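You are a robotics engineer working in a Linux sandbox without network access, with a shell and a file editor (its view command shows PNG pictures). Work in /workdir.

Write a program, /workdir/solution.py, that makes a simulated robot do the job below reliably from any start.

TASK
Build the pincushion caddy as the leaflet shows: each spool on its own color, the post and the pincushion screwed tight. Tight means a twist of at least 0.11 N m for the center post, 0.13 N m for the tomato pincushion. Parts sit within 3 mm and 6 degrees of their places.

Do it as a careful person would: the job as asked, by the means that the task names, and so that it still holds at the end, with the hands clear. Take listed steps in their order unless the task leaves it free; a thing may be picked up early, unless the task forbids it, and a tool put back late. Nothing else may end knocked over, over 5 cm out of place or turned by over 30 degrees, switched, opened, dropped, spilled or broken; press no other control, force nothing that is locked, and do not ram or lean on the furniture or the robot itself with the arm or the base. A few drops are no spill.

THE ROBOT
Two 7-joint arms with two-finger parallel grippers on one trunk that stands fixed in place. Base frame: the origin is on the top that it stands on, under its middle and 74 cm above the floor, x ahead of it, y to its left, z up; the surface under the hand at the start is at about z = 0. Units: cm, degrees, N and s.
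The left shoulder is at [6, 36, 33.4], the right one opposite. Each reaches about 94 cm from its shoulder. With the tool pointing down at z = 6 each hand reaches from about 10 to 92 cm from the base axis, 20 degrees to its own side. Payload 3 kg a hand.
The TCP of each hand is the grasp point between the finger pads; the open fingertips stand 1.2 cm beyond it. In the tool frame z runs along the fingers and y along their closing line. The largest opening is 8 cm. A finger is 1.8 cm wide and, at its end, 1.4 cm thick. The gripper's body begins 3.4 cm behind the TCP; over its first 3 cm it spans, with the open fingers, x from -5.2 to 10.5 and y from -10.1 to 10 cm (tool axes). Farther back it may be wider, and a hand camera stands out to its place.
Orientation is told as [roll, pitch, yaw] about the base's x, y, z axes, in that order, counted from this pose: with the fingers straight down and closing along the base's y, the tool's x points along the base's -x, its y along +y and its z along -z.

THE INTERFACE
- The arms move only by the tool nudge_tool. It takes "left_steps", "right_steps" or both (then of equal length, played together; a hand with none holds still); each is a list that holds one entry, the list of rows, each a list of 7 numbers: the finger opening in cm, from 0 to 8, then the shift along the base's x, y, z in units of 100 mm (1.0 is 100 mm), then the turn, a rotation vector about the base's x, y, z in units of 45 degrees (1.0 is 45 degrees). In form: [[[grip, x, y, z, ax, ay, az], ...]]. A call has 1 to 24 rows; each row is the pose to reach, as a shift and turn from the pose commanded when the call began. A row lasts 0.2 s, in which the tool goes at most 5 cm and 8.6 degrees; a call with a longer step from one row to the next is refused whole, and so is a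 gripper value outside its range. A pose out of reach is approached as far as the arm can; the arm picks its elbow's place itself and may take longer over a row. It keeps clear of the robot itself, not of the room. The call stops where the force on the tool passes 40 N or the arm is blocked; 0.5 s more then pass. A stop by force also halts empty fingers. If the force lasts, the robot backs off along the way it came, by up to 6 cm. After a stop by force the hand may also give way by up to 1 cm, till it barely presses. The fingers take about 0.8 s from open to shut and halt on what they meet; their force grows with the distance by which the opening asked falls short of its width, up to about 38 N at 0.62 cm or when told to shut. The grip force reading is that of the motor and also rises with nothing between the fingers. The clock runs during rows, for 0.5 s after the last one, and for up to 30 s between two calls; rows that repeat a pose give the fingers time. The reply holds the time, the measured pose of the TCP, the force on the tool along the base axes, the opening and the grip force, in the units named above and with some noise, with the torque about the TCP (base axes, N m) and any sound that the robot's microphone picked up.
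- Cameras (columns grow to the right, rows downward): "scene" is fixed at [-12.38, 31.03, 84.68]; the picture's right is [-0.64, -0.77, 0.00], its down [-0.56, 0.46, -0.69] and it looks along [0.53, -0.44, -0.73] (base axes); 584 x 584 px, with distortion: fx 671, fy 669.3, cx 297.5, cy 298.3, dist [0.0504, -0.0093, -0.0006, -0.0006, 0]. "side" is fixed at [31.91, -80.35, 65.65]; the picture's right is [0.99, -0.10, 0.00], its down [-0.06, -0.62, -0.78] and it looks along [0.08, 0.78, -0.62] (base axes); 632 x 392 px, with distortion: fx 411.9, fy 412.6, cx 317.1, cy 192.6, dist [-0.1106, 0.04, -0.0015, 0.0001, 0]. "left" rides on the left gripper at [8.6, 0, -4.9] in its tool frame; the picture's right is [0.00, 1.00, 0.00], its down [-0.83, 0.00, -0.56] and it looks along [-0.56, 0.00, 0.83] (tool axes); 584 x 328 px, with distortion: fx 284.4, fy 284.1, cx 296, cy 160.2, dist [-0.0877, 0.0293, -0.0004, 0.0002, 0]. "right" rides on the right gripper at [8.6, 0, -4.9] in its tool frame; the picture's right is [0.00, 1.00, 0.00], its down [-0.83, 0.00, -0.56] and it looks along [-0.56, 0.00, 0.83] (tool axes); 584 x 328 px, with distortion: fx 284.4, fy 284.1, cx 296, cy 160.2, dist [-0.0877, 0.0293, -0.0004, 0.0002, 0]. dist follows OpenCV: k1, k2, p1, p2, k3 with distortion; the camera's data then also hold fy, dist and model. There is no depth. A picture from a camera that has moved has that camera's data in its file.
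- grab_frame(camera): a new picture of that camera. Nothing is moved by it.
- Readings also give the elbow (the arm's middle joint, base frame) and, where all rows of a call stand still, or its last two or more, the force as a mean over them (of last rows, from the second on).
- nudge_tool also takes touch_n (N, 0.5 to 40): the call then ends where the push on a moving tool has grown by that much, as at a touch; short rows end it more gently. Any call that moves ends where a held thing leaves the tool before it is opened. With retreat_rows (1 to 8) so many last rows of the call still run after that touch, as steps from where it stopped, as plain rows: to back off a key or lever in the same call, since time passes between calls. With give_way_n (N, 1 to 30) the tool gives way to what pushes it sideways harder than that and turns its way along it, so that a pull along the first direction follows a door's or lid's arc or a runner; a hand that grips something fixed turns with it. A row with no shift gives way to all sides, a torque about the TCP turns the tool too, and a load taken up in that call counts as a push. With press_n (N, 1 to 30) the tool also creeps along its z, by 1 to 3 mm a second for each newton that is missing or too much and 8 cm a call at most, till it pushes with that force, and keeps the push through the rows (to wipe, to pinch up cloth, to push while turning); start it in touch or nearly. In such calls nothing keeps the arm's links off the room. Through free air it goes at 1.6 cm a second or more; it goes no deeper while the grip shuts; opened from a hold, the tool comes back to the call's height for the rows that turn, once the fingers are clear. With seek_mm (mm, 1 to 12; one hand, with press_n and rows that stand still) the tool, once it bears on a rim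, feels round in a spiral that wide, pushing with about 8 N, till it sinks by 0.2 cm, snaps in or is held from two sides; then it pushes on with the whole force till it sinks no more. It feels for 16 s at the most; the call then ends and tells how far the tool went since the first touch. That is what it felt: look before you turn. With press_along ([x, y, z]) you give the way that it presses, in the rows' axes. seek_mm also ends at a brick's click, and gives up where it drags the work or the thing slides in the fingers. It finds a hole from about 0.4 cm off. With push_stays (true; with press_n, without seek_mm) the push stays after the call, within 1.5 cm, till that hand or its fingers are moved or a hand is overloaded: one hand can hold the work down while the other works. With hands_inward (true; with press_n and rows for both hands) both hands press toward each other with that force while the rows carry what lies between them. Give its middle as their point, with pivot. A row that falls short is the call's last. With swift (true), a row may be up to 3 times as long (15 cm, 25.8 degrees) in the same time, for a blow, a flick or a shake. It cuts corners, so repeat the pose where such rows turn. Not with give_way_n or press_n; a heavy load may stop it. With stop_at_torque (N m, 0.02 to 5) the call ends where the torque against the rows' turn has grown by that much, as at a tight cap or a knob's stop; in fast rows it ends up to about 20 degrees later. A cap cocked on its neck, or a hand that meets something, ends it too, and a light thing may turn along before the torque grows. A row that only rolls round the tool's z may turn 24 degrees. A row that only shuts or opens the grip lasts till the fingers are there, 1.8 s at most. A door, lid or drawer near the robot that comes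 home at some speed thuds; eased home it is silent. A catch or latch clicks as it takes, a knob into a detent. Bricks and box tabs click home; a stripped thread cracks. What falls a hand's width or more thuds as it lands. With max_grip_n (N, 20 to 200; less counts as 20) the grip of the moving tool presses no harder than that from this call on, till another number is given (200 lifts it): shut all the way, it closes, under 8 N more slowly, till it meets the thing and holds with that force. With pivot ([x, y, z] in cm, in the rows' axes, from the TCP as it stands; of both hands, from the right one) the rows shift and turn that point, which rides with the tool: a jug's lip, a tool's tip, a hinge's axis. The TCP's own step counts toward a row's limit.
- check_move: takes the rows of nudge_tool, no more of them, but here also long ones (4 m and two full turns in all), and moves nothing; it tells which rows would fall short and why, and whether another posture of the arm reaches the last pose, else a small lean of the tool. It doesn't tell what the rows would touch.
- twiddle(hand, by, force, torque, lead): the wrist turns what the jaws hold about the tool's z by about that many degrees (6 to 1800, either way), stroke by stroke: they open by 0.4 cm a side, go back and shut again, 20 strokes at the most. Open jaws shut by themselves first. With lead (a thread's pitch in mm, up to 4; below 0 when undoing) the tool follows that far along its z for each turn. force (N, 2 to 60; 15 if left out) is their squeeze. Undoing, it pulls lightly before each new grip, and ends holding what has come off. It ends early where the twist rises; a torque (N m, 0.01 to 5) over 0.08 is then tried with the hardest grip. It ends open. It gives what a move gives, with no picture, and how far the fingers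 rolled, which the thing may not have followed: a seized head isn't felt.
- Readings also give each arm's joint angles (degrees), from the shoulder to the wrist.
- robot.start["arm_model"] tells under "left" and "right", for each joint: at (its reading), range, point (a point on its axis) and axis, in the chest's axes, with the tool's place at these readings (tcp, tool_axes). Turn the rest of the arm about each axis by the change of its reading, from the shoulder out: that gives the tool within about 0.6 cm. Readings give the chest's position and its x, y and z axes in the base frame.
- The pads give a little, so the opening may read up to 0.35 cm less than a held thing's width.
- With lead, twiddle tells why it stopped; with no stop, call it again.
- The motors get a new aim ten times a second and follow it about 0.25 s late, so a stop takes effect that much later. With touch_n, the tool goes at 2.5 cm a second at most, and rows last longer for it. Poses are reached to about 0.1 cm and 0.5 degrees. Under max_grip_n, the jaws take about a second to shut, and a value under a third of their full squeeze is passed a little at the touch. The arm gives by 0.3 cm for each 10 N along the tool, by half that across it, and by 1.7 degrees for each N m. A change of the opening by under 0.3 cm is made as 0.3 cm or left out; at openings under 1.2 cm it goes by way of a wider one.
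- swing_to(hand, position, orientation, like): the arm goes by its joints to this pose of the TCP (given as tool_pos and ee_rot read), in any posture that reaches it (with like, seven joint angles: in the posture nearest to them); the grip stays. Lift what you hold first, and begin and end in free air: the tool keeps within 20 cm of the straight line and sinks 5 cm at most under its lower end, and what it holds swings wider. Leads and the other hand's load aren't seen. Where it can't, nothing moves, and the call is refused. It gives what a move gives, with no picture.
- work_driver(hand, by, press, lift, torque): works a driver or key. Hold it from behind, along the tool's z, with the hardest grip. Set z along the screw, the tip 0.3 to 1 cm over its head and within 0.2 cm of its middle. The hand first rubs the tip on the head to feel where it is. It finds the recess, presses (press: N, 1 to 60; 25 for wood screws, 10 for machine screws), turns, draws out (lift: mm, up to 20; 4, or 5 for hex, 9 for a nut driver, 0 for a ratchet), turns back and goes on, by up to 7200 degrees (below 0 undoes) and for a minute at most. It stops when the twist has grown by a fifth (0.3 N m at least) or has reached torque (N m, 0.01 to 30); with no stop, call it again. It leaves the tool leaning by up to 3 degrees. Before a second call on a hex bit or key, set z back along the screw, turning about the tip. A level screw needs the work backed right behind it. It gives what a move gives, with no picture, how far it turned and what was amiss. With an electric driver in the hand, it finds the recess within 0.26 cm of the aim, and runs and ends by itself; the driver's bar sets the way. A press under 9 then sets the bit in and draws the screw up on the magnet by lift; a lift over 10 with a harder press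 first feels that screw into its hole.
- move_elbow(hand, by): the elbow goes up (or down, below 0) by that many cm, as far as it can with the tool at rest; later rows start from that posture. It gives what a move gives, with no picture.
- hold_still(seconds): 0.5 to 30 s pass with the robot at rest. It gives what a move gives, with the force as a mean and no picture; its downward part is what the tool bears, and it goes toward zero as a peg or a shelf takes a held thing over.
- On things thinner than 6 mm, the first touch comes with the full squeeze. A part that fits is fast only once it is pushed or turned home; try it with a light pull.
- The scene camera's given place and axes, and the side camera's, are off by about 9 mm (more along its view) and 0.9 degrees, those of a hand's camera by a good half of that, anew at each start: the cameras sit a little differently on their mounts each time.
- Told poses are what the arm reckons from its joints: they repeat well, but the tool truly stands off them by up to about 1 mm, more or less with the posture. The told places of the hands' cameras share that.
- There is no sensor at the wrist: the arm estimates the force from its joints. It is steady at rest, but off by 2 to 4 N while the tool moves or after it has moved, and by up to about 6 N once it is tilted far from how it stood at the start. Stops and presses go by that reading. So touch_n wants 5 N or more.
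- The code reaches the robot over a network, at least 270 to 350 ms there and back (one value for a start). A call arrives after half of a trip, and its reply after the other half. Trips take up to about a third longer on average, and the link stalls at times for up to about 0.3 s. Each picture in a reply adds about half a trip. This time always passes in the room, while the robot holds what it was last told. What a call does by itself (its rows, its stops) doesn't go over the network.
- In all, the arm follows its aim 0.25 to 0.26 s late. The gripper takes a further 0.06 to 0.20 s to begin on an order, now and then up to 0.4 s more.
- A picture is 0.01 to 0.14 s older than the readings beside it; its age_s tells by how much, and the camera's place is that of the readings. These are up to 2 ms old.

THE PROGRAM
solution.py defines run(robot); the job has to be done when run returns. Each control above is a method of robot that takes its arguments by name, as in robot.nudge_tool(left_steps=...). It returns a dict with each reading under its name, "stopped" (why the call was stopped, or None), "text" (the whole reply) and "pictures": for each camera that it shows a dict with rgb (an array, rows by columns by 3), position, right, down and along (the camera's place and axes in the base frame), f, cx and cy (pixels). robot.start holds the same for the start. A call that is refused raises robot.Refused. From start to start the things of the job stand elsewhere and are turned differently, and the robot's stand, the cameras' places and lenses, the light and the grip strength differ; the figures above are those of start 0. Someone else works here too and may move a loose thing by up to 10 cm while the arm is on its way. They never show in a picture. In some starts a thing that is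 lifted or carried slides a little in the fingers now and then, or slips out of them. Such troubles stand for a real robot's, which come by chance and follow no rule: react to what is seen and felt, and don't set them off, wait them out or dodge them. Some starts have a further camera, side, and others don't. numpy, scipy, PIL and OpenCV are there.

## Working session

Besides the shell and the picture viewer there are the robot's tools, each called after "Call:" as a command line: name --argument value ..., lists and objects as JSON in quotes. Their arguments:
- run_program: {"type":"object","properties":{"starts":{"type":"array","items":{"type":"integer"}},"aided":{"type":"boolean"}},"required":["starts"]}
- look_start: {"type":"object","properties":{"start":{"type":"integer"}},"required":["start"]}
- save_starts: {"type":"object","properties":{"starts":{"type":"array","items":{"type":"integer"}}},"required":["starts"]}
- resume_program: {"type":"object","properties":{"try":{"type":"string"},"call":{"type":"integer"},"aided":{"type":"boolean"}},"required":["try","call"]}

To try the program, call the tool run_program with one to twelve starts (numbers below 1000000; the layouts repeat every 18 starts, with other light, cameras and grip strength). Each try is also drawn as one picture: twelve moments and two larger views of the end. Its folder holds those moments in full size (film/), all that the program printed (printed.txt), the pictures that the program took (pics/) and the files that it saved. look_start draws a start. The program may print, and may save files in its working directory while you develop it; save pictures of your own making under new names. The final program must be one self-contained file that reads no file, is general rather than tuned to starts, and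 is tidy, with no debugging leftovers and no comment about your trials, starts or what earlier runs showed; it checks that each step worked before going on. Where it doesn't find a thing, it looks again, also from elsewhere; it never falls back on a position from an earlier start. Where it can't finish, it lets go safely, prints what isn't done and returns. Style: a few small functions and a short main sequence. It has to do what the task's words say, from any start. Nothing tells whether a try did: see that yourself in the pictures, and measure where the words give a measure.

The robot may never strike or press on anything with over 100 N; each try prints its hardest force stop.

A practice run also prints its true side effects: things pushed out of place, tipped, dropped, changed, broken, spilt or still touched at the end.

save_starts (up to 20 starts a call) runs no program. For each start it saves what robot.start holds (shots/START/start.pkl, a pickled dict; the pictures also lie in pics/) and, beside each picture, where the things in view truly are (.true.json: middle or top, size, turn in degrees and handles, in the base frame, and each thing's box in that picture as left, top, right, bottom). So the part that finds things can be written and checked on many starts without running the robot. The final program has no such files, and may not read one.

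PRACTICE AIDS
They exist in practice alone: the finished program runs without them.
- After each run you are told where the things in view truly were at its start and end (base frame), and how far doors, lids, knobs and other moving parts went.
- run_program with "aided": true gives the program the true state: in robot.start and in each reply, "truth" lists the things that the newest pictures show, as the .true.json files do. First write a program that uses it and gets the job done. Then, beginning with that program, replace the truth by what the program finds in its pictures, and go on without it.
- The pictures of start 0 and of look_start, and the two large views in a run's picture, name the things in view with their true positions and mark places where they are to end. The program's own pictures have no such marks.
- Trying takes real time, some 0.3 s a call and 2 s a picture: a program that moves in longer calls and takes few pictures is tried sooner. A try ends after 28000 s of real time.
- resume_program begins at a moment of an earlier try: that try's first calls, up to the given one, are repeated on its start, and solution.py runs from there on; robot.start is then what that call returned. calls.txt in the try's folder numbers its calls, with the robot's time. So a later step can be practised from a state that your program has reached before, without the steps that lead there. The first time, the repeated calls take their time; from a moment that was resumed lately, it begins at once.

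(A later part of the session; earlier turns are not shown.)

```bash
cd /workdir; cat dev/10_geometry.py dev/20_arm.py dev/30_shapes.py
```

```text
"""Builds the pincushion caddy: the post, four spools on their colours, the petal plate and the pincushion.

Each hand's camera is first calibrated on the base. Things are then found by laying models of their shapes
over the pictures. A part that lies is stood up before it is set on, and every step is checked by sight or feel.
"""
import contextlib
import copy
import itertools

import cv2
import numpy as np
from numpy.linalg import inv, norm
from scipy.ndimage import gaussian_filter
from scipy.optimize import linear_sum_assignment
from scipy.sparse.csgraph import dijkstra
from scipy.spatial.distance import cdist
from scipy.spatial.transform import Rotation

RANDOM = np.random.default_rng(0)


class Setback(Exception):
    """A step did not work out; it may be tried again after a fresh look."""


class NoWay(Setback):
    """A move can't be made from here; nothing was touched."""


# ---------------------------------------------------------------- frames (4 x 4, cm and degrees)

def frame(place=(0, 0, 0), yaw=0.0, pitch=0.0, roll=0.0):
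    T = np.eye(4)
    T[:3, :3] = Rotation.from_euler("xyz", [roll, pitch, yaw], degrees=True).as_matrix()
    T[:3, 3] = place
    return T


def along_z(length):
    return frame((0, 0, length))


def screw_step(v):
    """The frames of shifts v[..., :3] and rotation vectors v[..., 3:6] (radians)."""
    T = np.tile(np.eye(4), v.shape[:-1] + (1, 1))
    T[..., :3, 3], T[..., :3, :3] = v[..., :3], Rotation.from_rotvec(v[..., 3:6]).as_matrix()
    return T


def apply(T, points):
    return np.asarray(points, float) @ np.swapaxes(T[..., :3, :3], -1, -2) + T[..., None, :3, 3]


def raised(T, height):
    return along_z(height) @ T


def aligned(T, axis):
    """The frame, turned about its origin so that its z runs along the axis."""
    turned = T.copy()
    turned[:3, :3] = Rotation.align_vectors([axis], [T[:3, 2]])[0].as_matrix() @ T[:3, :3]
    return turned


def distance(points, T, half):
    """Signed distance to a box (three half sizes) or a cylinder (radius, half height) about T."""
    local = (points - T[:3, 3]) @ T[:3, :3]
    if len(half) == 2:
        local = np.stack([np.hypot(local[..., 0], local[..., 1]), local[..., 2]], -1)
    over = np.abs(local) - half
    return norm(np.maximum(over, 0), axis=-1) + np.minimum(over.max(-1), 0)


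UP, DOWN = np.array([0, 0, 1.0]), frame(pitch=180)


# ---------------------------------------------------------------- the arms

# Spheres (x, y, z, radius) that fill the hand, in the tool frame.
HAND = np.array(
    [(0, y, -6.2, 2.6) for y in np.linspace(-7.6, 7.6, 7)]
    + [(x, y, -4.7, 1.2) for x in (-0.8, 0.8) for y in (-9, 9)]
    + [(0, y, -9, 3.2) for y in (-6, -2, 2, 6)]
    + [(-4.4, y, z, 1.2) for y in (-1, 1) for z in (-5.4, -7.8)]
    + [(9.35, 0, -6.7, 2.2), (5, 0, -8.4, 1.3), (0, -6, -13.5, 3.5), (0, 6, -13.5, 3.5)]
    + [(0, 0, z, 5.0) for z in (-14, -19, -24)])
# One finger, with y counted from its pad.
FINGER = np.array([(x, 0.75, z, 0.6) for x in (-0.35, 0.35) for z in (0.55, -0.5)] + [(0, 1.7, -2.5, 1.0)])
# The mast between the arms, its foot, and the pillars of the arms with the room that the robot keeps from them.
STAND = [(frame((0, 0, 4)), (5.5, 4)), (frame((-1.5, 0, 9)), (10, 3.5, 1.5)),
         (frame((-6, 0, 50), pitch=-9), (3, 42))] + [
    solid for y in (-36, 36) for solid in ((frame((6, y, 0)), (10.8, 15.5)), (frame((6, y, 20)), (7.5, 20)),
                                           (frame((-2, y, 4)), (10, 12, 6)))]
READY = np.radians([0, -30, 0, 130, 0, 80, 0])
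PARKED = np.radians([10, -40, -45, 133, -28, 65, -45])
JOINT_MARGIN = np.radians([10, 10, 10, 4, 10, 10, 10])
WRIST_CURL = np.radians(140)


def hand_spheres(tool, opening, load=None):
    """Spheres of the hand at the tool frames, with a held thing (a sphere in the tool frame)."""
    finger = FINGER + (0, opening / 2, 0, 0)
    local = np.vstack([HAND, finger, finger * (1, -1, 1, 1)] + ([] if load is None else [load]))
    middles = apply(tool, local[:, :3])
    return np.concatenate([middles, np.broadcast_to(local[:, 3:], middles.shape[:-1] + (1,))], -1)


def clearance(spheres, solids):
    """The least gap between each set of spheres and the solids or the table."""
    middles = spheres[..., :3]
    gap = middles[..., 2]
    for T, half in solids:
        gap = np.minimum(gap, distance(middles, T, half))
    return (gap - spheres[..., 3]).min(-1)


class Arm:
    """One arm: its readings, its kinematics and its moves."""

    def __init__(self, robot, side, readings):
        self.robot, self.side, self.readings = robot, side, readings
        self.other, self.load, self.grip = None, None, 8.0
        picture = robot.start["pictures"][side]
        camera = frame(picture["position"])
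        camera[:3, :3] = np.transpose([picture["right"], picture["down"], picture["along"]])
        self.mount, self.white = inv(self.tool) @ camera, None
        model = robot.start["arm_model"][side]
        chest = frame(robot.start["chest position"])
        chest[:3, :3] = np.transpose(robot.start["chest axes"])
        self.zero = np.radians(model["at"])
        self.low = np.radians(model["range"])[:, 0] + JOINT_MARGIN
        self.high = np.radians(model["range"])[:, 1] - JOINT_MARGIN
        self.high[5] = min(self.high[5], WRIST_CURL)
        self.points = apply(chest, model["point"])
        self.axes = model["axis"] @ chest[:3, :3].T
        self.axes /= norm(self.axes, axis=1, keepdims=True)
        self.twists = np.zeros((7, 4, 4))
        self.twists[:, :3, :3] = np.cross(np.eye(3), self.axes[:, None])
        self.twists[:, :3, 3] = np.cross(self.points, self.axes)
        self.zero_tool = frame(model["tcp"])
        self.zero_tool[:3, :3] = np.transpose(model["tool_axes"])
        self.zero_tool = chest @ self.zero_tool

    def read(self, name):
        return np.array(self.readings[f"{self.side}_{name}"])

    @property
    def tool(self):
        return frame(self.read("tool_pos"), *self.read("ee_rot")[::-1]) @ DOWN

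    @property
    def joints(self):
        return np.radians(self.read("joint angles"))

    def chain(self, q):
        """Tool frames, joint points and joint axes for rows of joint angles."""
        angle = (q - self.zero)[:, :, None, None]
        T = np.eye(4) + np.sin(angle) * self.twists + (1 - np.cos(angle)) * (self.twists @ self.twists)
        for j in range(1, 7):
            T[:, j] = T[:, j - 1] @ T[:, j]
        points = apply(T, self.points[:, None])[:, :, 0]
        return T[:, 6] @ self.zero_tool, points, (T[..., :3, :3] @ self.axes[..., None])[..., 0]

    def solve(self, tools, q, rounds):
        """Joint angles near q for the tool frames, and which of them get there."""
        for _ in range(rounds):
            at, points, axes = self.chain(q)
            turn = Rotation.from_matrix(tools[:, :3, :3] @ at[:, :3, :3].swapaxes(1, 2)).as_rotvec()
            miss = np.hstack([(tools[:, :3, 3] - at[:, :3, 3]) / 30, turn])
            J = np.concatenate([np.cross(axes, at[:, None, :3, 3] - points) / 30, axes], 2)
            J[(q <= self.low) | (q >= self.high)] *= 0.3
            step = (J @ np.linalg.solve(J.swapaxes(1, 2) @ J + 1e-3 * np.eye(6), miss[..., None]))[..., 0]
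            q = np.clip(q + step / np.maximum(1, 2 * np.abs(step).max(1, keepdims=True)), self.low, self.high)
        return q, norm(miss, axis=1) < 3e-3

    def links(self, q):
        """Tool frames and the spheres that fill the arm; the first four are at the shoulder."""
        tool, P, A = self.chain(q)
        shoulder, bend, elbow, wrist = P[:, 1], P[:, 2], P[:, 3], P[:, 4]
        forearm = A[:, 4] * np.sign(((wrist - elbow) * A[:, 4]).sum(1, keepdims=True))
        bar = A[:, 5] * (-1 if self.side == "left" else 1)
        spheres = [(shoulder + k * A[:, 1], 7.5) for k in (-6, 6)]
        spheres += [(shoulder + k * (bend - shoulder), 7.5) for k in (0.25, 0.5, 0.75)]
        spheres += [(elbow + k * A[:, 3], 7.5) for k in (-5.5, 5.5)]
        spheres += [(wrist - k * forearm, 7) for k in (22, 30)]
        spheres += [(wrist - k * forearm + 7.5 * bar, 5) for k in (7, 14)]
        spheres += [(wrist + k * bar, 6) for k in (-0.5, 7)]
        return tool, np.stack([np.column_stack([c, np.full(len(q), r)]) for c, r in spheres], 1)

    def room(self, q, solids, opening, load, other_q):
        """The gap between the arm, in each posture, and the solids, the stand and the other arm."""
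        tool, links = self.links(q)
        own = np.concatenate([links[:, 4:], hand_spheres(tool, opening, load)], 1)
        tool, links = self.other.links(other_q[None])
        other = np.vstack([links[0], hand_spheres(tool[0], self.other.grip)])
        between = cdist(own[..., :3].reshape(-1, 3), other[:, :3]) - other[:, 3]
        between = (between.min(1).reshape(len(q), -1) - own[..., 3]).min(1)
        return np.minimum(clearance(own, solids + STAND), between - 2)

    def postures(self, paths, solids, opening, seeds=8):
        """For each path of tool frames, the best posture at its beginning and that posture's cost."""
        paths = np.repeat(paths, seeds, 0)
        to = paths[:, -1, :3, 3] - 20 * paths[:, -1, :3, 2] - self.points[0]
        q = READY + RANDOM.normal(size=(len(paths), 7)) * np.radians([0, 10, 35, 10, 35, 20, 70])
        q[:, 0] = np.arctan2(to[:, 1], to[:, 0]) * self.axes[0, 2] - q[:, 2]
        q[::seeds] = self.joints
        cost = np.zeros(len(paths))
        for k in range(paths.shape[1]):
            live = np.flatnonzero(np.isfinite(cost))
            if not len(live):
                break
            q[live], reached = self.solve(paths[live, -1 - k], q[live], 8 if k else 25)
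            spare = np.minimum(q[live] - self.low, self.high - q[live])
            gap = self.room(q[live], solids, opening, None, PARKED)
            strain = np.exp(-spare / 0.15).sum(1) + np.exp(-np.maximum(gap, 0))
            strain += 0.1 * (q[live][:, [0, 2, 4]] ** 2).sum(1)
            cost[live] = np.where(reached & (gap > 0), np.maximum(cost[live], strain), np.inf)
        cost += 0.1 * norm(q - self.joints, axis=1)
        best = cost.reshape(-1, seeds).argmin(1) + np.arange(0, len(cost), seeds)
        return q[best], cost[best]

    def route(self, goal, solids):
        """Postures that lead to the goal by straight joint moves through free air."""
        def room(q):
            return self.room(q, solids, self.read("gripper_width"), self.load, self.other.joints)

        ends = np.array([self.joints, goal])
        need = np.minimum(room(ends) - 0.3, 2.5)
        mixed = RANDOM.dirichlet([0.6, 0.6, 0.5], 150) @ np.vstack([ends, READY])
        mixed = np.clip(mixed + RANDOM.normal(size=mixed.shape) * 0.25, self.low, self.high)
        nodes = np.vstack([ends, mixed[room(mixed) > 4]])
        length = cdist(nodes, nodes) + 0.3
        for _ in range(300):
            before = dijkstra(length, indices=1, return_predecessors=True)[1]
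            if before[0] < 0:
                break
            way = [0]
            while way[-1] != 1:
                way.append(before[way[-1]])
            for a, b in zip(way, way[1:]):
                q = np.linspace(nodes[a], nodes[b], int(length[a, b] * 25))
                least = np.minimum(need + 5 * cdist(q, ends), 2.5).min(1)
                if (room(q) < least).any():
                    length[a, b] = length[b, a] = np.inf
                    break
            else:
                return nodes[way]
        raise NoWay(f"no free way for the {self.side} arm")

    def call(self, control, **arguments):
        """Uses a control of the robot and keeps its readings."""
        try:
            reply = getattr(self.robot, control)(**arguments)
        except self.robot.Refused as refusal:
            raise NoWay(f"{control} was refused: {refusal}")
        self.readings.update(reply)
        return reply

    def swing(self, goal, solids):
        """Goes to a posture in short joint moves."""
        way = self.route(goal, solids)
        for a, b in zip(way, way[1:]):
            for q in np.linspace(a, b, int(np.abs(b - a).max() / 1.0) + 2)[1:]:
                tool = self.chain(q[None])[0][0]
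                angles = Rotation.from_matrix((tool @ DOWN)[:3, :3]).as_euler("xyz", degrees=True)
                reply = self.call("swing_to", hand=self.side, position=tool[:3, 3].tolist(),
                                  orientation=angles.tolist(), like=np.degrees(q).tolist())
                if reply["stopped"]:
                    raise Setback(f"the {self.side} arm was stopped: {reply['stopped']}")

    def nudge(self, rows, **options):
        """Plays rows of a shift (cm) and a rotation vector (degrees) with the present grip."""
        steps = [[self.grip, *(np.divide(row, [10] * 3 + [45] * 3).tolist())] for row in rows]
        return self.call("nudge_tool", **{f"{self.side}_steps": [steps]}, **options)

    def go(self, goal, step=2.0, **options):
        """Moves the tool in a straight line; gives the distance that is left."""
        here = self.tool
        turn = Rotation.from_matrix(goal[:3, :3] @ here[:3, :3].T).as_rotvec(degrees=True)
        move = np.r_[goal[:3, 3] - here[:3, 3], turn]
        count = min(24, int(max(norm(move[:3]) / step, norm(turn) / 6)) + 1)
        self.nudge(np.linspace(0 * move, move, count + 1)[1:], **options)
        return norm(goal[:3, 3] - self.tool[:3, 3])

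    def fingers(self, opening, **options):
        """Opens or shuts the fingers; gives the opening that they reach."""
        self.grip = float(opening)
        self.nudge(np.zeros((2, 6)), **options)
        return float(self.read("gripper_width"))

    def still_holds(self):
        if self.load is not None and self.fingers(0) < 1:
            self.load = None
        return self.load is not None


# ---------------------------------------------------------------- the things

THREADS = ("purple", "yellow", "pink", "blue")
# A paint is a streak in log(red / green) and log(blue / green), counted from the cream of the base:
# its middle, its half length and its width; then its log(brightness).
PAINTS = {
    "purple": ((0.35, 0.78), (0.06, 0.14), 0.05, -0.7), "yellow": ((0.13, -0.95), (0, 0.2), 0.045, -0.65),
    "pink": ((0.39, 0.28), (0.05, 0.05), 0.04, -0.35), "blue": ((-0.42, 0.73), (0.13, -0.1), 0.05, -0.85),
    "red": ((1.3, 0), (0.35, 0.09), 0.08, -1.15), "leaf": ((-0.6, -0.43), (0.15, 0), 0.05, -0.65),
    "teal": ((-0.43, 0.09), (0.05, 0), 0.04, -0.4), "mat": ((-0.55, -0.1), (0.06, 0.01), 0.04, -0.7),
    "wood": ((0.21, -0.24), (0.035, -0.05), 0.025, -0.35), "brown": ((0.23, -0.09), (0.05, -0.06), 0.025, -1.1),
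    "brass": ((0.19, -0.7), (0.04, -0.2), 0.04, -0.6), "dark": ((0.34, -0.4), (0.05, -0.07), 0.06, -1.2),
    "cream": ((0, 0), (0.015, -0.02), 0.018, 0), "paper": ((-0.02, 0.07), (0.015, -0.02), 0.02, 0),
    "felt": ((-0.08, 0.155), (0.015, -0.02), 0.02, -0.4), "table": ((0.07, -0.04), (0.02, -0.03), 0.02, -0.3)}
PAINT = {name: i for i, name in enumerate([*PAINTS, "disc"])}


class Shape:
    """Skin rows hold a point, its normal, an area and a paint. Crease rows hold a point, its step
    along the crease and two normals: it shows as an edge where only the first faces the eye.
    Solids are what hides other things and what the hand avoids."""

    def __init__(self, skin=(), creases=(), solids=()):
        self.skin, self.creases = np.reshape(skin, (-1, 8)), np.reshape(creases, (-1, 12))
        self.solids = list(solids)

    def __add__(self, other):
        return Shape(np.vstack([self.skin, other.skin]), np.vstack([self.creases, other.creases]),
                     self.solids + other.solids)

    def moved(self, T):
        skin, creases = self.skin.copy(), self.creases.reshape(-1, 4, 3) @ T[:3, :3].T
        skin[:, :3], skin[:, 3:6] = apply(T, skin[:, :3]), skin[:, 3:6] @ T[:3, :3].T
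        creases[:, 0] += T[:3, 3]
        return Shape(skin, creases, [(T @ at, half) for at, half in self.solids])


def cylinder(radius, bottom, top):
    return along_z((bottom + top) / 2), (radius, (top - bottom) / 2)


def lathe(profile, solids=()):
    """A turned shape; the profile (radius, z, paint up to the next point) runs up the outside."""
    def around(*vectors, count):
        turns = Rotation.from_euler("z", np.arange(count)[:, None] * 2 * np.pi / count)
        return np.hstack([turns.apply(v) for v in vectors])

    corners = np.array([(r, 0, z) for r, z, _ in profile])
    sides = np.diff(corners, axis=0)
    normals = np.cross((0, 1, 0), sides) / norm(sides, axis=1, keepdims=True)
    facets = Rotation.from_euler("z", [[-5], [5]], degrees=True)
    skin, creases = [], [np.zeros((0, 12))]
    for k, (side, normal) in enumerate(zip(sides, normals)):
        rings = int(norm(side) / 0.3) + 1
        for point in corners[k] + np.outer(np.arange(rings) + 0.5, side) / rings:
            rest = (point[0] * norm(side) / rings * np.pi / 18, PAINT[profile[k][2]])
            skin.append(np.hstack([around(point, normal, count=36), np.tile(rest, (36, 1))]))
            if side[2]:
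                pairs = itertools.permutations(facets.apply(normal))
                creases += [around(point, side / rings, *pair, count=36) for pair in pairs]
        if k:
            pairs, count = list(itertools.permutations(normals[k - 1:k + 1])), int(12 + 20 * corners[k, 0])
            if profile[k][2] != profile[k - 1][2]:
                pairs.append((normals[k - 1] + normal, -normals[k - 1] - normal))
            step = (0, 2 * np.pi * corners[k, 0] / count, 0)
            creases += [around(corners[k], step, *pair, count=count) for pair in pairs]
    return Shape(np.vstack(skin), np.vstack(creases), solids)


def slab(outline, thickness, paint, solids=()):
    """A flat thing with its top at z = 0; the outline runs counterclockwise."""
    points = np.column_stack([outline, np.zeros(len(outline))])
    along = (np.roll(points, -1, 0) - np.roll(points, 1, 0)) / 2
    up = np.tile(UP, (len(points), 1))
    out = np.cross(along, up)
    creases = [np.hstack([rim, along, *pair]) for rim, face in ((points, up), (points - thickness * up, -up))
               for pair in itertools.permutations((face, out))]
    step = np.ptp(outline, axis=0).max() / 40
    grid = itertools.product(*[np.arange(values.min() + step / 2, values.max(), step) for values in outline.T])
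    skin = [(x, y, 0, 0, 0, 1, step ** 2, PAINT[paint]) for x, y in grid
            if cv2.pointPolygonTest(np.float32(outline), (x, y), False) > 0]
    skin += [(*point - depth * thickness * UP, *normal / norm(normal), norm(normal) * thickness / 2, PAINT[paint])
             for depth in (0.25, 0.75) for point, normal in zip(points, out) if thickness]
    return Shape(skin, creases, solids)


def rectangle(x, y):
    corners = np.array([(x, y), (-x, y), (-x, -y), (x, -y), (x, y)])
    return np.vstack([np.linspace(a, b, 30, endpoint=False) for a, b in zip(corners, corners[1:])])


def hole(radius, paint):
    return lathe([(radius + 0.01, 0, paint), (radius, 0, paint), (radius, -0.1, None)])


PINS = [frame(yaw=yaw) @ frame((4, 0, 0)) for yaw in (45, 135, 225, 315)]


def base_shape():
    """The base on its mat; its frame lies in the middle of its top."""
    edge = [(5.65 + 0.55 * np.cos(a), 0.55 * (np.sin(a) - 1), "cream") for a in np.linspace(0, np.pi / 2, 4)]
    shape = lathe([(0, -1.4, "cream"), (6.2, -1.4, "cream"), *edge, (0.38, 0, "brass"), (0.38, 1, "brass"),
                   (0.28, 1.1, "brass"), (0, 1.1, None)], [cylinder(6.1, -1.4, -0.05), cylinder(0.38, 0, 1.05)])
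    shape += lathe([(8.2, -1.4, "mat"), (6.4, -1.4, None)], [cylinder(15, -1.7, -1.4)])
    disc = lathe([(1.74, 0, "cream"), (1.73, 0, "disc"), (0.19, 0, None)])
    pin = lathe([(0.19, 0.2, "brass"), (0.19, 5.3, None)], [cylinder(0.2, 0, 5.6)])
    for T in PINS:
        shape.skin = shape.skin[norm(shape.skin[:, :3] - T[:3, 3], axis=1) > 1.73]
        shape += (disc + pin).moved(T)
    return shape


def spool_shape(thread):
    end = [(0.25, 2.03), (0.37, 2.15), (1.42, 2.15), (1.5, 2.07), (1.5, 1.87)]
    return lathe([(0, -2.03, "dark"), *[(r, -z, "wood") for r, z in end], (1.43, -1.72, thread), (1.43, 1.72, "wood"),
                  *[(r, z, "wood") for r, z in end[:0:-1]], (0.25, 2.03, "dark"), (0, 2.03, None)],
                 [cylinder(1.44, -2.06, 2.06)])


def post_shape():
    return lathe([(0, -3.2, "dark"), (0.45, -3.2, "brown"), (1, -3.2, "brown"), (1.09, -3.11, "brown"),
                  (1.09, 1.36, "brown"), (1, 1.45, "brown"), (0.39, 1.45, "brass"), (0.39, 3.1, "brass"),
                  (0.29, 3.2, "brass"), (0, 3.2, None)], [cylinder(1.09, -3.2, 1.45), cylinder(0.39, 1.45, 3.2)])


def tomato_shape():
    """A lobed ball on a wooden collar; eight cords run down its grooves from a star."""
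    def at(latitude):
        return 2.8 * np.cos(latitude), 0.22 + 1.95 * np.sin(latitude)

    ball = [(*at(latitude), "red") for latitude in np.linspace(-1.1, np.pi / 2, 19)]
    shape = lathe([(0, -2.1, "wood"), (1.25, -2.1, "wood"), *ball],
                  [cylinder(2.55, -0.3, 0.7), cylinder(1.8, -1, 1.5), cylinder(1.15, -2.05, 1.85)])
    shape.skin[shape.skin[:, 2] > 2.01, 7] = PAINT["leaf"]
    latitudes = np.r_[np.linspace(1.265, 1.14, 5), np.linspace(1.1, -1.1, 22)]
    (r, z), half = at(latitudes), np.interp(latitudes, (1.11, 1.265), (0.075, 0.32))
    for side, yaw in itertools.product((-1, 1), range(0, 360, 45)):
        points = np.column_stack([np.sqrt(r ** 2 - half ** 2), side * half, z])
        normals = (points - (0, 0, 0.22)) / np.square((2.8, 2.8, 1.95))
        cord = np.hstack([points, np.gradient(points, axis=0), normals, -normals])
        shape += Shape(creases=cord).moved(frame(yaw=yaw))
    lobes = np.abs(np.sin(4 * np.arctan2(shape.creases[:, 1], shape.creases[:, 0])))
    shape.creases[:, :2] *= np.where(shape.creases[:, 2] > -1.6, 0.945 + 0.055 * lobes, 1)[:, None]
    return shape


def plate_shape():
    """Four petals with a hole for each pin, round a hole for the post's stud."""
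    t = np.linspace(-2.1, 2.1, 40)
    cos, sin = np.cos(t), np.sin(t)
    petal = np.column_stack([2.817 + 2.558 * cos, 1.575 * sin * (1 + 0.129 * cos * (1 - cos)), 0 * t])
    outline = np.vstack([apply(T @ frame((-4, 0, 0)), petal) for T in PINS])[:, :2]
    shape = slab(outline, 0.5, "teal") + hole(0.48, "teal")
    for T in PINS:
        shape += (hole(0.3, "teal") + Shape(solids=[(frame((-1, 0, -0.25)), (2.3, 1.35, 0.25))])).moved(T)
    return shape.moved(along_z(0.25))


def board_shape():
    """The felt of a board, with room left for the pegs and the rails."""
    pegs = [(frame((-6, y, 0.6)), (0.45, 0.6)) for y in (-3.5, 5.5)]
    rails = [(frame((x, 0.5, 0.6)), (0.3, 3.2, 0.6)) for x in (3, 7)]
    return slab(rectangle(12.15, 9.15), 0, "felt", [(along_z(-0.5), (12.5, 9.5, 0.5))] + pegs + rails)


def leaflet_shape():
    """The leaning sheet, known by its lower half and the table round its foot, with the room behind it."""
    sheet = slab(rectangle(16.2, 21), 0, "paper", [(along_z(-14.2), (16.5, 23, 15))]).moved(frame(pitch=-55))
    sheet.skin = sheet.skin[sheet.skin[:, 2] < 0]
    table = slab(rectangle(6, 27), 0, "table").moved(frame((-7, 0, -13.3))).skin
    table = table[(table[:, 0] < -9.5) | (np.abs(table[:, 1]) > 21.5)]
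    return sheet + Shape(table, solids=[(frame((30, 0, 0)), (20, 200, 200))])


BASE, BOARD, LEAFLET, DISC = base_shape(), board_shape(), leaflet_shape(), hole(1.9, "disc")


def grip(width, height, lean=0, short=0, roll=0):
    """How wide a part is for the fingers, and the tool's frame in the part's frame."""
    return width, frame((0, 0, height), pitch=lean) @ along_z(short) @ frame(yaw=roll) @ DOWN


def round_grips(width, length, standing, leaning):
    """From above, then slanted to stand the thing up, then across and along it as it lies, and last by its very end."""
    return [grip(width, standing), *[grip(width, leaning, lean, 0.65) for lean in (-45, -55, 60)],
            grip(width, 0, -90, 0.6), grip(length, 0, -90, 0.5, 90), grip(length, 0, -90, 0.44 * width, 90),
            *[grip(width, height, lean, 0.8) for lean in (90, -90, 105, -105, 75, -75, 120, -120, -60, 135, -135, -45)
              for height in (0.7, 0.9 - length / 2)], grip(length, 0, -90, 0.55 * width, 90),
            *[grip(width, 0.15 - length / 2, lean, 0.8) for lean in (105, -105, 120, -120, 135)]]


class Part:
    """A loose part; its frame lies in its middle, with z along its axis.

    Over its seat on the base it meets its pin or stud at the height entry, and sinks freely to
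    the height rest; from there it is screwed down until it takes the twist. It is handled the same
    after a turn by step, though a lobed one doesn't look the same. It may be laid down at the tilts
    in lying; a tilt under doubt can't last."""

    def __init__(self, name, shape, paint, grips, seat, entry, rest=0.0, twist=0.0,
                 step=5, lobed=False, lying=(90,), doubt=40):
        self.name, self.shape, self.paint, self.grips = name, shape, paint, grips
        self.seat, self.entry, self.rest, self.twist = along_z(seat), entry, rest, twist
        self.lying, self.doubt, self.freedom = lying, doubt, np.array([1, 1, 1, 1, 1, 1 if lobed else 1e-3])
        self.turns = np.array([frame(yaw=yaw, roll=roll) for roll in ((0,) if twist else (0, 180))
                               for yaw in range(0, 360, step)])
        self.T, self.done = None, False

    def put_at(self, T, like):
        """Puts the shape at T, and counts it from that turn of T which is most like the other frame."""
        turn = self.turns[((T @ self.turns)[:, :3, :3] * like[:3, :3]).sum((1, 2)).argmax()]
        self.T, self.shape = T @ turn, self.shape.moved(inv(turn))


def caddy_parts():
    """The parts in the order of the leaflet."""
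    post_grips, spool_grips = round_grips(2.1, 6.4, 1.3, 0.3), round_grips(2.96, 4.3, 1.45, 1.1)
    plate_grips = [grip(6, 0.45), grip(6, 1.1)]
    tomato_grips = [grip(5.3, 0.3), *[grip(5.3, 0, lean, 0.3) for lean in (-25, 25, -50, 55, -75, 90)],
                    *[grip(5.3, 0.2, lean, 0.7) for lean in (-126, -45, 45)]]
    return [Part("center post", post_shape(), "brown", post_grips, seat=3.2, entry=1.1, rest=0.5, twist=0.11),
            *[Part(f"{thread} spool", spool_shape(thread), thread, spool_grips, seat=2.15, entry=5.6)
              for thread in THREADS],
            Part("petal plate", plate_shape(), "teal", plate_grips, seat=4.9, entry=1.75,
                 step=90, lobed=True, lying=(), doubt=4),
            Part("pincushion", tomato_shape(), "red", tomato_grips, seat=7.25, entry=1.25, rest=0.75, twist=0.13,
                 lobed=True, lying=(50, 86), doubt=8)]
```

```bash
cd /workdir; cat dev/40_vision.py
```

```text
# ---------------------------------------------------------------- pictures

# The outline of a finger as (x, y from its pad, z) in the tool frame.
FINGER_HULL = np.array([(x * side, y, z) for side in (-1, 1) for x, y, z in (
    (0.85, 0, 1.05), (0.85, 1.35, 1.05), (0.9, 0, -3.4), (0.9, 2.6, -3.4))])


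class View:
    """A picture of a hand's camera, with the tool's frame and the camera's mount on it."""

    def __init__(self, picture, tool, mount, opening):
        self.tool, self.mount, self.opening = tool, mount, opening
        self.focal = np.array([picture["f"], picture.get("fy", picture["f"])])
        self.middle = np.array([picture["cx"], picture["cy"]])
        self.dist = np.array(picture.get("dist", np.zeros(5)), float)
        self.rgb = picture["rgb"]
        self.tones = cv2.cvtColor(self.rgb.astype(np.float32) / 255, cv2.COLOR_RGB2Lab) * np.float32([0.7, 1, 1])
        self.usable = np.zeros(self.rgb.shape[:2], np.float32)
        self.usable[2:-2, 2:-2] = 1
        self.inside = self.usable.copy()
        for side in (-1, 1):
            self.cover(self.usable, apply(tool, (FINGER_HULL + (0, opening / 2, 0)) * (1, side, 1)), 3)
        slope = (cv2.Scharr(self.tones, -1, 1, 0) + 1j * cv2.Scharr(self.tones, -1, 0, 1)) / 32
        grain = -(slope ** 2).sum(2) / ((np.abs(slope) ** 2).sum(2) + 16)
        self.grain = grain + gaussian_filter(grain, 2.5)
        smooth = cv2.GaussianBlur(self.rgb.astype(np.float32), (0, 0), 0.7)
        self.colours = np.log(smooth + 12) @ np.float32([[1, 0, 1 / 3], [-1, -1, 1 / 3], [0, 1, 1 / 3]])
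        self.glare = smooth.max(2) > 248

    def judge(self, white):
        """Works out for each paint and pixel how much speaks for it, from -1 to 1. A strong colour is
        known in any shade, wood in shade looks brown, and glare speaks against no paint."""
        likely = []
        for middle, streak, width, brightness in PAINTS.values():
            spread = np.outer((*streak, 0), (*streak, 0)) + np.diag([width, width, 0.3 + norm(middle) / 4]) ** 2
            off = self.colours - np.float32(white + (*middle, brightness))
            off = off @ np.float32(np.linalg.cholesky(inv(spread)))
            likely.append((1 + (off * off).sum(2) / 8) ** -5.5 / np.float32(np.sqrt(np.linalg.det(spread))))
        share = np.array(likely + [sum(likely[:len(THREADS)])]) / (sum(likely) + 3)
        share[PAINT["wood"]] += share[PAINT["dark"]] + share[PAINT["brown"]]
        evidence = np.clip(4 * share - 1, -1, 1)
        for large in (PAINT["paper"], PAINT["felt"]):
            evidence[large] = share[large] - share[PAINT["table"]]
        self.evidence = np.where(self.glare, np.maximum(evidence, 0), evidence)

    @property
    def camera(self):
        return self.tool @ self.mount

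    def project(self, points, shift=np.eye(4)):
        """The pixels of the points, with the camera moved by the shift."""
        camera = self.camera @ shift
        local = (points - camera[:3, 3]) @ camera[:3, :3]
        xy = np.clip(local[..., :2] / np.maximum(local[..., 2:], 1e-3), -2, 2)
        k1, k2, p1, p2, k3 = self.dist
        r2 = (xy ** 2).sum(-1, keepdims=True)
        xy = xy * (1 + r2 * (k1 + r2 * (k2 + r2 * k3)) + 2 * xy @ [[p2], [p1]]) + r2 * (p2, p1)
        return xy * self.focal + self.middle

    def cover(self, mask, points, margin):
        """Clears the mask over the hull of the points."""
        hull = cv2.convexHull(np.int32(self.project(points).round()))
        cv2.fillConvexPoly(mask, hull, 0)
        cv2.polylines(mask, [hull], True, 0, 2 * margin)

    def ground(self, pixels, heights):
        """The points at these heights that show at the pixels."""
        xy = cv2.undistortPoints(((pixels - self.middle) / self.focal)[:, None], np.eye(3), self.dist)[:, 0]
        rays = np.column_stack([xy, np.ones(len(xy))]) @ self.camera[:3, :3].T
        return self.camera[:3, 3] + rays * ((heights - self.camera[2, 3]) / np.minimum(rays[:, 2], -0.01))[:, None]

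    def sample(self, image, pixels):
        grid = np.float32(pixels).reshape(len(pixels), -1, 2)
        return cv2.remap(image, grid, None, cv2.INTER_LINEAR).reshape(pixels.shape[:-1] + image.shape[2:])

    def hidden(self, points, solids):
        """Which points lie behind a solid."""
        ray = self.camera[:3, 3] - points
        lengths = np.r_[np.geomspace(0.3, 3, 15), np.arange(3.4, 14, 0.4)]
        steps = lengths[:, None, None] * ray / norm(ray, axis=1, keepdims=True)
        hidden = np.zeros(len(points), bool)
        for T, half in solids:
            hidden |= distance(points + steps, T, half).min(0) < -0.04
        return hidden

    def outline(self, shape, poses):
        """For each point that shows as an edge: its pose's number, the point, its pixel and its step in pixels."""
        eyes = (inv(poses) @ self.camera)[:, :3, 3]
        points, _, first, second = shape.creases.reshape(-1, 4, 3).swapaxes(0, 1)
        faces_first, faces_second = (eyes @ normals.T > (points * normals).sum(1) for normals in (first, second))
        which, rows = np.nonzero(faces_first & ~faces_second)
        ends = apply(poses[which], points[rows, None] + [[0], [1]] * shape.creases[rows, None, 3:6])
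        pixels = self.project(ends)
        return which, points[rows], pixels[:, 0], pixels[:, 1] - pixels[:, 0]

    def index(self, pixels):
        x, y = np.moveaxis(np.clip(pixels + 0.5, 0, np.subtract(self.usable.shape[::-1], 1)).astype(int), -1, 0)
        return y, x

    def edges(self, shape, T, reach, others=()):
        """Edge points of the shape, the pixels of the nearby edges, their normals and weights."""
        _, points, pixels, along = self.outline(shape, T[None])
        solids = [(T @ at, half) for at, half in shape.solids] + list(others)
        keep = (self.usable[self.index(pixels)] > 0) & (norm(along, axis=1) > 0.2)
        keep &= ~self.hidden(apply(T, points), solids)
        points, pixels, normals = points[keep], pixels[keep], along[keep] @ [[0, 1], [-1, 0]]
        normals /= norm(normals, axis=1, keepdims=True)
        if not len(points):
            return points, pixels, normals, np.zeros(0)
        steps = np.arange(-reach - 1, reach + 1.1, 0.5)
        lines = pixels[:, None] + steps[:, None] * normals[:, None]
        beside = normals[:, None] @ [[0, 1], [-1, 0]]
        tones = sum(self.sample(self.tones, lines + k * beside) for k in (-1, 0, 1)) / 3
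        slope = norm(tones[:, 2:] - tones[:, :-2], axis=2)
        before, at, after = slope[:, :-2], slope[:, 1:-1], slope[:, 2:]
        peaks = at * (at >= before) * (at > after) * np.exp(-0.7 * (steps[2:-2] / reach) ** 2)
        best = np.arange(len(points)), peaks.argmax(1)
        offset = steps[2:-2][best[1]] + 0.25 * (after - before)[best] / ((2 * at - before - after)[best] + 1e-6)
        weights = np.clip(peaks[best] / 5 - 0.2, 0, 1)
        return points, pixels + np.where(weights > 0, offset, 0)[:, None] * normals, normals, weights


def adjust(misses, weights, v, looseness, scale):
    """Robust Gauss-Newton steps on misses(v); each v is also held to zero within its looseness."""
    for _ in range(4):
        miss = misses(v)
        J = np.transpose([(misses(v + step) - miss) / 1e-4 for step in 1e-4 * np.eye(len(v))])
        trust = weights / (1 + (miss / scale) ** 2) ** 2
        prior = 1 / np.square(looseness)
        v = v - np.linalg.solve((J.T * trust) @ J + np.diag(prior), (J.T * trust) @ miss + prior * v)
    return v


def refine(shape, T, views, looseness, others=(), mount_looseness=(), reaches=(4, 3, 2, 1.5)):
    """Lays the shape's edges on those of the pictures; with mount_looseness the camera's mount is
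    fitted too. Gives the frame and the share of the edges that were met."""
    looseness, mount = np.r_[looseness, mount_looseness], views[0].mount
    v = np.zeros(len(looseness))
    for reach in reaches:
        found = [view.edges(shape, T @ screw_step(v), reach, others) for view in views]
        weights = np.concatenate([f[3] for f in found])

        def misses(v):
            shift = inv(views[0].mount) @ mount @ screw_step(v[6:]) if len(v) > 6 else np.eye(4)
            return np.concatenate([((view.project(apply(T @ screw_step(v), points), shift) - pixels) * normals).sum(1)
                                   for view, (points, pixels, normals, _) in zip(views, found)])

        v = adjust(misses, weights, v, looseness, reach / 2)
        for view in views if len(v) > 6 else ():
            view.mount = mount @ screw_step(v[6:])
    return T @ screw_step(v), (weights * (np.abs(misses(v)) < 0.8)).sum() / max(len(weights), 30)


def unexplained(view, paint, alike, hiding):
    """The view's evidence, without the paint where things (shape and frame) are alike,
    and without all else where things may hide what is sought."""
    masks = view.usable.copy(), view.usable.copy()
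    for mask, things in zip(masks, (alike, hiding)):
        for shape, T in things:
            view.cover(mask, apply(T, shape.creases[:, :3]), 1)
    evidence, own = view.evidence * masks[1], view.evidence[PAINT[paint]]
    evidence[PAINT[paint]] = own * np.where(own > 0, *masks)
    return evidence


def support(shape, poses, views, evidence):
    """For each pose: the pixels that speak for its colours less those against, and all that it covers."""
    area = np.cumsum(shape.skin[:, 6])
    skin = shape.skin[np.searchsorted(area, (np.arange(200) + RANDOM.random(200)) / 200 * area[-1])]
    points, normals = apply(poses, skin[:, :3]), skin[:, 3:6] @ poses[:, :3, :3].swapaxes(1, 2)
    score, covered = np.zeros((2, len(poses)))
    for view, votes in zip(views, evidence):
        ray = view.camera[:3, 3] - points
        size = np.maximum((ray * normals).sum(2), 0) / norm(ray, axis=2) ** 3 * area[-1] / 200 * view.focal.prod()
        y, x = view.index(view.project(points))
        score += (size * votes[skin[:, 7].astype(int), y, x]).sum(1)
        covered += (size * view.usable[y, x]).sum(1)
    return score, covered


def edge_support(shape, poses, view):
    """For each pose, how well the picture's grain runs along its outline, as pixels of a narrow band."""
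    which, _, pixels, along = view.outline(shape, poses)
    along, at = along @ (1, -1j), view.index(pixels)
    met = (view.grain[at] * along ** 2).real / (np.abs(along) + 1e-6) * view.usable[at]
    band = 0.25 * view.focal[0] / norm((poses - view.camera)[:, :3, 3], axis=1)
    return np.bincount(which, met, len(poses)) * band


def search(shape, poses, views, evidence, spread):
    """Breeds the poses that the colours, and later the edges too, support best; gives the winner."""
    for k in range(10):
        score = support(shape, poses, views, evidence)[0]
        if k > 1:
            score += sum(edge_support(shape, poses, view) for view in views)
        best = poses[score.argsort()[::-1][:30 - 3 * k]]
        steps = screw_step(RANDOM.normal(size=(150, 6)) * spread * 0.75 ** k)
        poses = np.vstack([best, np.resize(best, (150, 4, 4)) @ steps])
    return best[0]


def colour_share(shape, T, views, evidence):
    score, covered = support(shape, T[None], views, evidence)
    return score[0] / max(covered[0], 60)


def guesses(part, views, evidence, seat):
    """The seat, and random poses at the pixels that show the part's paint."""
    places = [seat[None, :3, 3]]
    for view, votes in zip(views, evidence):
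        pixels = np.argwhere(cv2.blur(votes[PAINT[part.paint]], (5, 5)) > 0.3)[:, ::-1]
        if len(pixels):
            places.append(view.ground(RANDOM.choice(pixels, 600), RANDOM.uniform(0.5, 5, 600)))
    places = np.vstack(places)
    places = RANDOM.choice(places[norm(places[:, :2] - seat[:2, 3], axis=1) < 60], 1500)
    angles = np.column_stack([RANDOM.uniform(-180, 180, 1500), RANDOM.choice([0, 0, 0, 45, 90, 90, 90, 135], 1500)])
    poses = screw_step(np.column_stack([places, Rotation.from_euler("ZY", angles, degrees=True).as_rotvec()]))
    return np.vstack([poses, [seat] * 10])
```

```bash
cd /workdir; cat dev/50_bench.py
```

```text
# ---------------------------------------------------------------- knowing where things are

FLAT = np.array([1, 1, 1e-4, 1e-4, 1e-4, 0.2])
LOOSE = np.array([0.5, 0.5, 0.5, 0.25, 0.25, 0.25])
OVER_PARTS = [(frame(), (200, 200, 7.5))]
UNSEEN = [(frame((40, 0, 0)), (28, 60, 28)), (frame((70, 0, 0)), (10, 200, 200))]


def find_standing(name, shape, around, within, views):
    """The frame of a large thing that stands on the table somewhere around a place."""
    poses = frame(around) @ screw_step(RANDOM.uniform(-1, 1, (2000, 6)) * (within, within, 0, 0, 0, np.pi / 4))
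    evidence = [view.evidence * view.usable for view in views]
    T = search(shape, poses, views, evidence, 2 * FLAT)
    if colour_share(shape, T, views, evidence) < 0.1:
        raise Setback(f"the {name} isn't in sight")
    return refine(shape, T, views, FLAT, reaches=(10, 6, 4, 2))[0]


class Bench:
    """The arms, and what their cameras have shown of the work place."""

    def __init__(self, robot):
        self.robot, readings = robot, dict(robot.start)
        self.arms = left, right = [Arm(robot, side, readings) for side in ("left", "right")]
        left.other, right.other = right, left
        self.arm, self.parts, self.setbacks = left, caddy_parts(), 0
        self.base, self.leaflet, self.boards = None, None, []

    def placed(self, without=None):
        """The shapes and frames of the parts."""
        return [(part.shape, self.base @ part.seat if part.done else part.T)
                for part in self.parts if part.T is not None and part is not without]

    def solids(self, without=None):
        """All that the arms have to keep clear of."""
        if self.leaflet is None:
            return UNSEEN
        things = [(BASE, self.base), (LEAFLET, self.leaflet), *[(BOARD, T) for T in self.boards], *self.placed(without)]
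        return [(T @ at, half) for shape, T in things for at, half in shape.solids]

    def travel(self, arm, posture, without=None):
        """Parks the other arm and swings this one to the posture."""
        solids = self.solids(without) + OVER_PARTS
        if norm(arm.other.tool[:3, 3] - arm.other.chain(PARKED[None])[0][0, :3, 3]) > 3:
            arm.other.swing(PARKED, solids)
        self.arm = arm
        arm.swing(posture, solids)

    def look(self):
        """A view from the working hand, at rest."""
        arm = self.arm
        arm.call("hold_still", seconds=0.5)
        view = View(self.robot.grab_frame(camera=arm.side)["pictures"][arm.side], arm.tool, arm.mount,
                    arm.read("gripper_width"))
        view.judge(np.median(view.colours, (0, 1)) - (*PAINTS["table"][0], -0.2) if arm.white is None else arm.white)
        return view

    def overlook(self, arm, target, away, lean=10, yaws=(0, -15, 15)):
        """A view of the target from above in a list, which is empty if the arm can't get there."""
        cameras = [[frame(target, yaw, -lean) @ along_z(away) @ frame(yaw=90, roll=180)] for yaw in yaws]
        postures, costs = arm.postures(cameras @ inv(arm.mount), self.solids() + OVER_PARTS, 0)
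        for k in costs.argsort()[:np.isfinite(costs).sum()]:
            with contextlib.suppress(NoWay):
                self.travel(arm, postures[k])
                return [self.look()]
        return []

    def sweep(self, arm):
        """Views of the base and the boards."""
        side = 1 if arm.side == "left" else -1
        arm.fingers(0)
        views = [view for y in (-12, 5, 22) for view in self.overlook(arm, self.base[:3, 3] + (-3, side * y, -1.7), 40)]
        if not views:
            raise Setback(f"the {arm.side} hand can't get over the boards")
        return views

    def circle(self, arm):
        """Close views of the base from all round."""
        paths = np.array([[frame(self.base[:3, 3] + (x, y, 12), yaw + roll) @ DOWN for roll in (0, 80, 160, 240)]
                          for yaw in range(0, 360, 30) for x, y in ((0, 0), (3, -3), (3, 3))])
        postures, costs = arm.postures(paths, self.solids() + OVER_PARTS, 0)
        best = (costs + np.tile((0, 0.4, 0.4), 12)).argmin()
        if np.isinf(costs[best]):
            raise Setback(f"the {arm.side} hand can't get over the base")
        self.travel(arm, postures[best])
        views = []
        for tool in paths[best]:
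            arm.go(tool)
            views.append(self.look())
        return views

    def calibrate(self, arm):
        """Finds how the arm's camera sits on its hand and what its white is; gives the far views."""
        aside = RANDOM.uniform(-6, 6) * self.setbacks
        first = self.overlook(arm, (30, aside, 0), 50, 15) + self.overlook(arm, (40, aside, 0), 50)
        self.base = find_standing("base", BASE, (28, aside, 1.7), 18, first)
        self.leaflet = find_standing("leaflet", LEAFLET, self.base[:3, 3] + (30, 0, 11.6), 14, first)
        far, near = first + self.sweep(arm), self.circle(arm)
        for views, reaches in ((far, (12, 8, 4)), (far + near, (16, 12, 8, 5, 3, 2, 1.5))):
            for view in views:
                view.mount = far[0].mount
            self.base, fit = refine(BASE, self.base, views, FLAT, (), (0.1,) * 3 + (0.003,) * 3, reaches)
        if fit < 0.75:
            raise Setback(f"the {arm.side} camera's pictures of the base don't agree")
        cream = apply(self.base, [frame((0, 0, 0), yaw)[:3, 0] * r for yaw in (0, 90, 180, 270) for r in (2, 3, 4, 5)])
        arm.mount = far[0].mount
        arm.white = np.median(np.vstack([view.sample(view.colours, view.project(cream)) for view in near]), 0)
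        for view in far + near:
            view.judge(arm.white)
        self.match_discs(near)
        return far

    def match_discs(self, views):
        """Gives each spool the pin whose disc has its colour."""
        ring = [frame(yaw=yaw)[:3, 0] * 1.2 for yaw in range(0, 360, 30)]
        votes = [[sum(view.sample(view.evidence[PAINT[thread]], view.project(apply(self.base @ pin, ring))).sum()
                      for view in views) for pin in PINS] for thread in THREADS]
        pins = dict(zip(THREADS, linear_sum_assignment(votes, maximize=True)[1]))
        for part in self.parts:
            if part.paint in pins:
                part.seat = PINS[pins[part.paint]] @ along_z(part.seat[2, 3])

    def map_out(self, views):
        """Finds the leaflet, the boards and the parts."""
        self.leaflet = find_standing("leaflet", LEAFLET, self.leaflet[:3, 3], 8, views)
        self.boards = [find_standing("board", BOARD, self.base[:3, 3] + (0, y, -0.7), 12, views) for y in (-20, 20)]
        self.find_loose(views)

    def find_loose(self, views, wanted=None):
        """A part that doesn't show counts as still being in the way where it was, unless it is wanted."""
        for part in self.parts[::-1]:
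            before = part.T
            if not part.done:
                self.find(part, views, True)
            if part.T is None and part is not wanted:
                part.T = before

    def follow_base(self, views):
        """Fits the base anew where it has been."""
        others = [(T @ at, half) for shape, T in self.placed() for at, half in shape.solids]
        T, fit = refine(BASE, self.base, views, FLAT + (0, 0, 0.05, 0, 0, 0), others, reaches=(6, 3, 2, 1.5))
        if fit < 0.55:
            raise Setback("the base isn't where it was")
        self.base = T

    def fit(self, part, views, spread, hiding=(), anywhere=False):
        """The part's frame or None. It is refined from where the part was and, unless that suits the
        views very well, from where a search puts it."""
        leaflet = [(LEAFLET, self.leaflet)] if anywhere else []
        discs = [(DISC, self.base @ pin) for pin in PINS if anywhere and part.paint in THREADS]
        evidence = [unexplained(view, part.paint, leaflet + discs, [*leaflet, *hiding]) for view in views]
        best, least = None, 0.0
        for T in [None] if part.T is None else [part.T, None]:
            if T is None:
                starts = guesses(part, views, evidence, self.base @ part.seat) if anywhere else part.T[None]
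                T = search(part.shape, starts, views, evidence, spread)
            T, fit = refine(part.shape, T, views, spread * part.freedom, self.solids(part))
            share = colour_share(part.shape, T, views, evidence)
            if share > (0.2 if anywhere else 0.08) and fit > 0.3 and fit + share / 2 > least:
                best, least = T, fit + share / 2 + 0.08
            if least > 1.3:
                break
        return best

    def find(self, part, views, anywhere=False):
        """Looks for a part that isn't held, and lets it rest on the table, its pin or its stud."""
        before, others = np.eye(4) if part.T is None else part.T, self.placed(part)
        T = part.T = self.fit(part, views, LOOSE * (1.5 if anywhere else 1), others, anywhere)
        if T is None:
            return
        if abs(T[2, 2]) > np.cos(np.radians(part.doubt)):
            part.T = aligned(T, UP * np.sign(T[2, 2]))
            upright = self.fit(part, views, LOOSE * (1, 1, 1, 1e-3, 1e-3, 1), others)
            T = T if upright is None else upright
        elif 90 in part.lying and abs(T[2, 2]) < 0.25:
            T = aligned(T, T[:3, 2] * (1, 1, 0))
        skin = np.pad(apply(T, part.shape.skin[:, :3]), ((0, 0), (0, 1)))
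        sunk = -clearance(skin, [(at, half) for at, half in self.solids(part) if at[2, 3] < 0.8])
        ray = views[-1].camera[:3, 3] - T[:3, 3]
        part.put_at(frame(ray / ray[2] * max(sunk, 0)) @ T, before)
        if self.height_over_seat(part) < part.entry + 0.5:
            self.follow_base(views)
            part.T[:2, 3] = (self.base @ part.seat)[:2, 3]
            part.T = refine(part.shape, part.T, views, (1e-4, 1e-4, 0.5, 1e-4, 1e-4, 1e-4), self.solids(part))[0]

    def height_over_seat(self, part):
        """Infinite unless the part stands upright over its seat."""
        if part.T is None or abs(part.T[2, 2]) < 0.999:
            return np.inf
        off = part.T[:3, 3] - (self.base @ part.seat)[:3, 3]
        return off[2] if norm(off[:2]) < 0.45 and off[2] > -0.7 else np.inf

    def inspect(self, part):
        """Looks at a part from nearby and from two sides."""
        views = []
        for arm, lean in itertools.product((self.arm, self.arm.other), (15, 40)):
            if len(views) < 2:
                arm.fingers(0)
                views += self.overlook(arm, part.T[:3, 3], 30, lean, range(0, 360, 30))
        if views:
            self.find(part, views)
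        if part.T is None:
            raise Setback(f"the {part.name} isn't where it was")

    def survey(self, wanted):
        """Looks everything over, and farther round until the wanted part shows."""
        views = self.sweep(self.arm)
        try:
            self.follow_base(views)
        except Setback:
            T = find_standing("base", BASE, self.base[:3, 3], 12, views)
            turns = [T @ frame(yaw=yaw) for yaw in (0, 90, 180, 270)]
            self.base = max(turns, key=lambda turn: turn[:3, 0] @ self.base[:3, 0])
            self.follow_base(views)
        self.find_loose(views, wanted)
        for x, y in ((45, 20), (15, 20), (30, 50), (30, -50), (15, -20), (45, -20)):
            if wanted.T is not None:
                return
            arm = self.arms[int(y < 0)]
            arm.fingers(0)
            views = self.overlook(arm, (x, y, 0), 45, 0) + self.overlook(arm, (x, y * 0.7, 0), 50, 15)
            if views:
                self.find(wanted, views, True)
        if wanted.T is None:
            raise Setback(f"the {wanted.name} is nowhere in sight")
```

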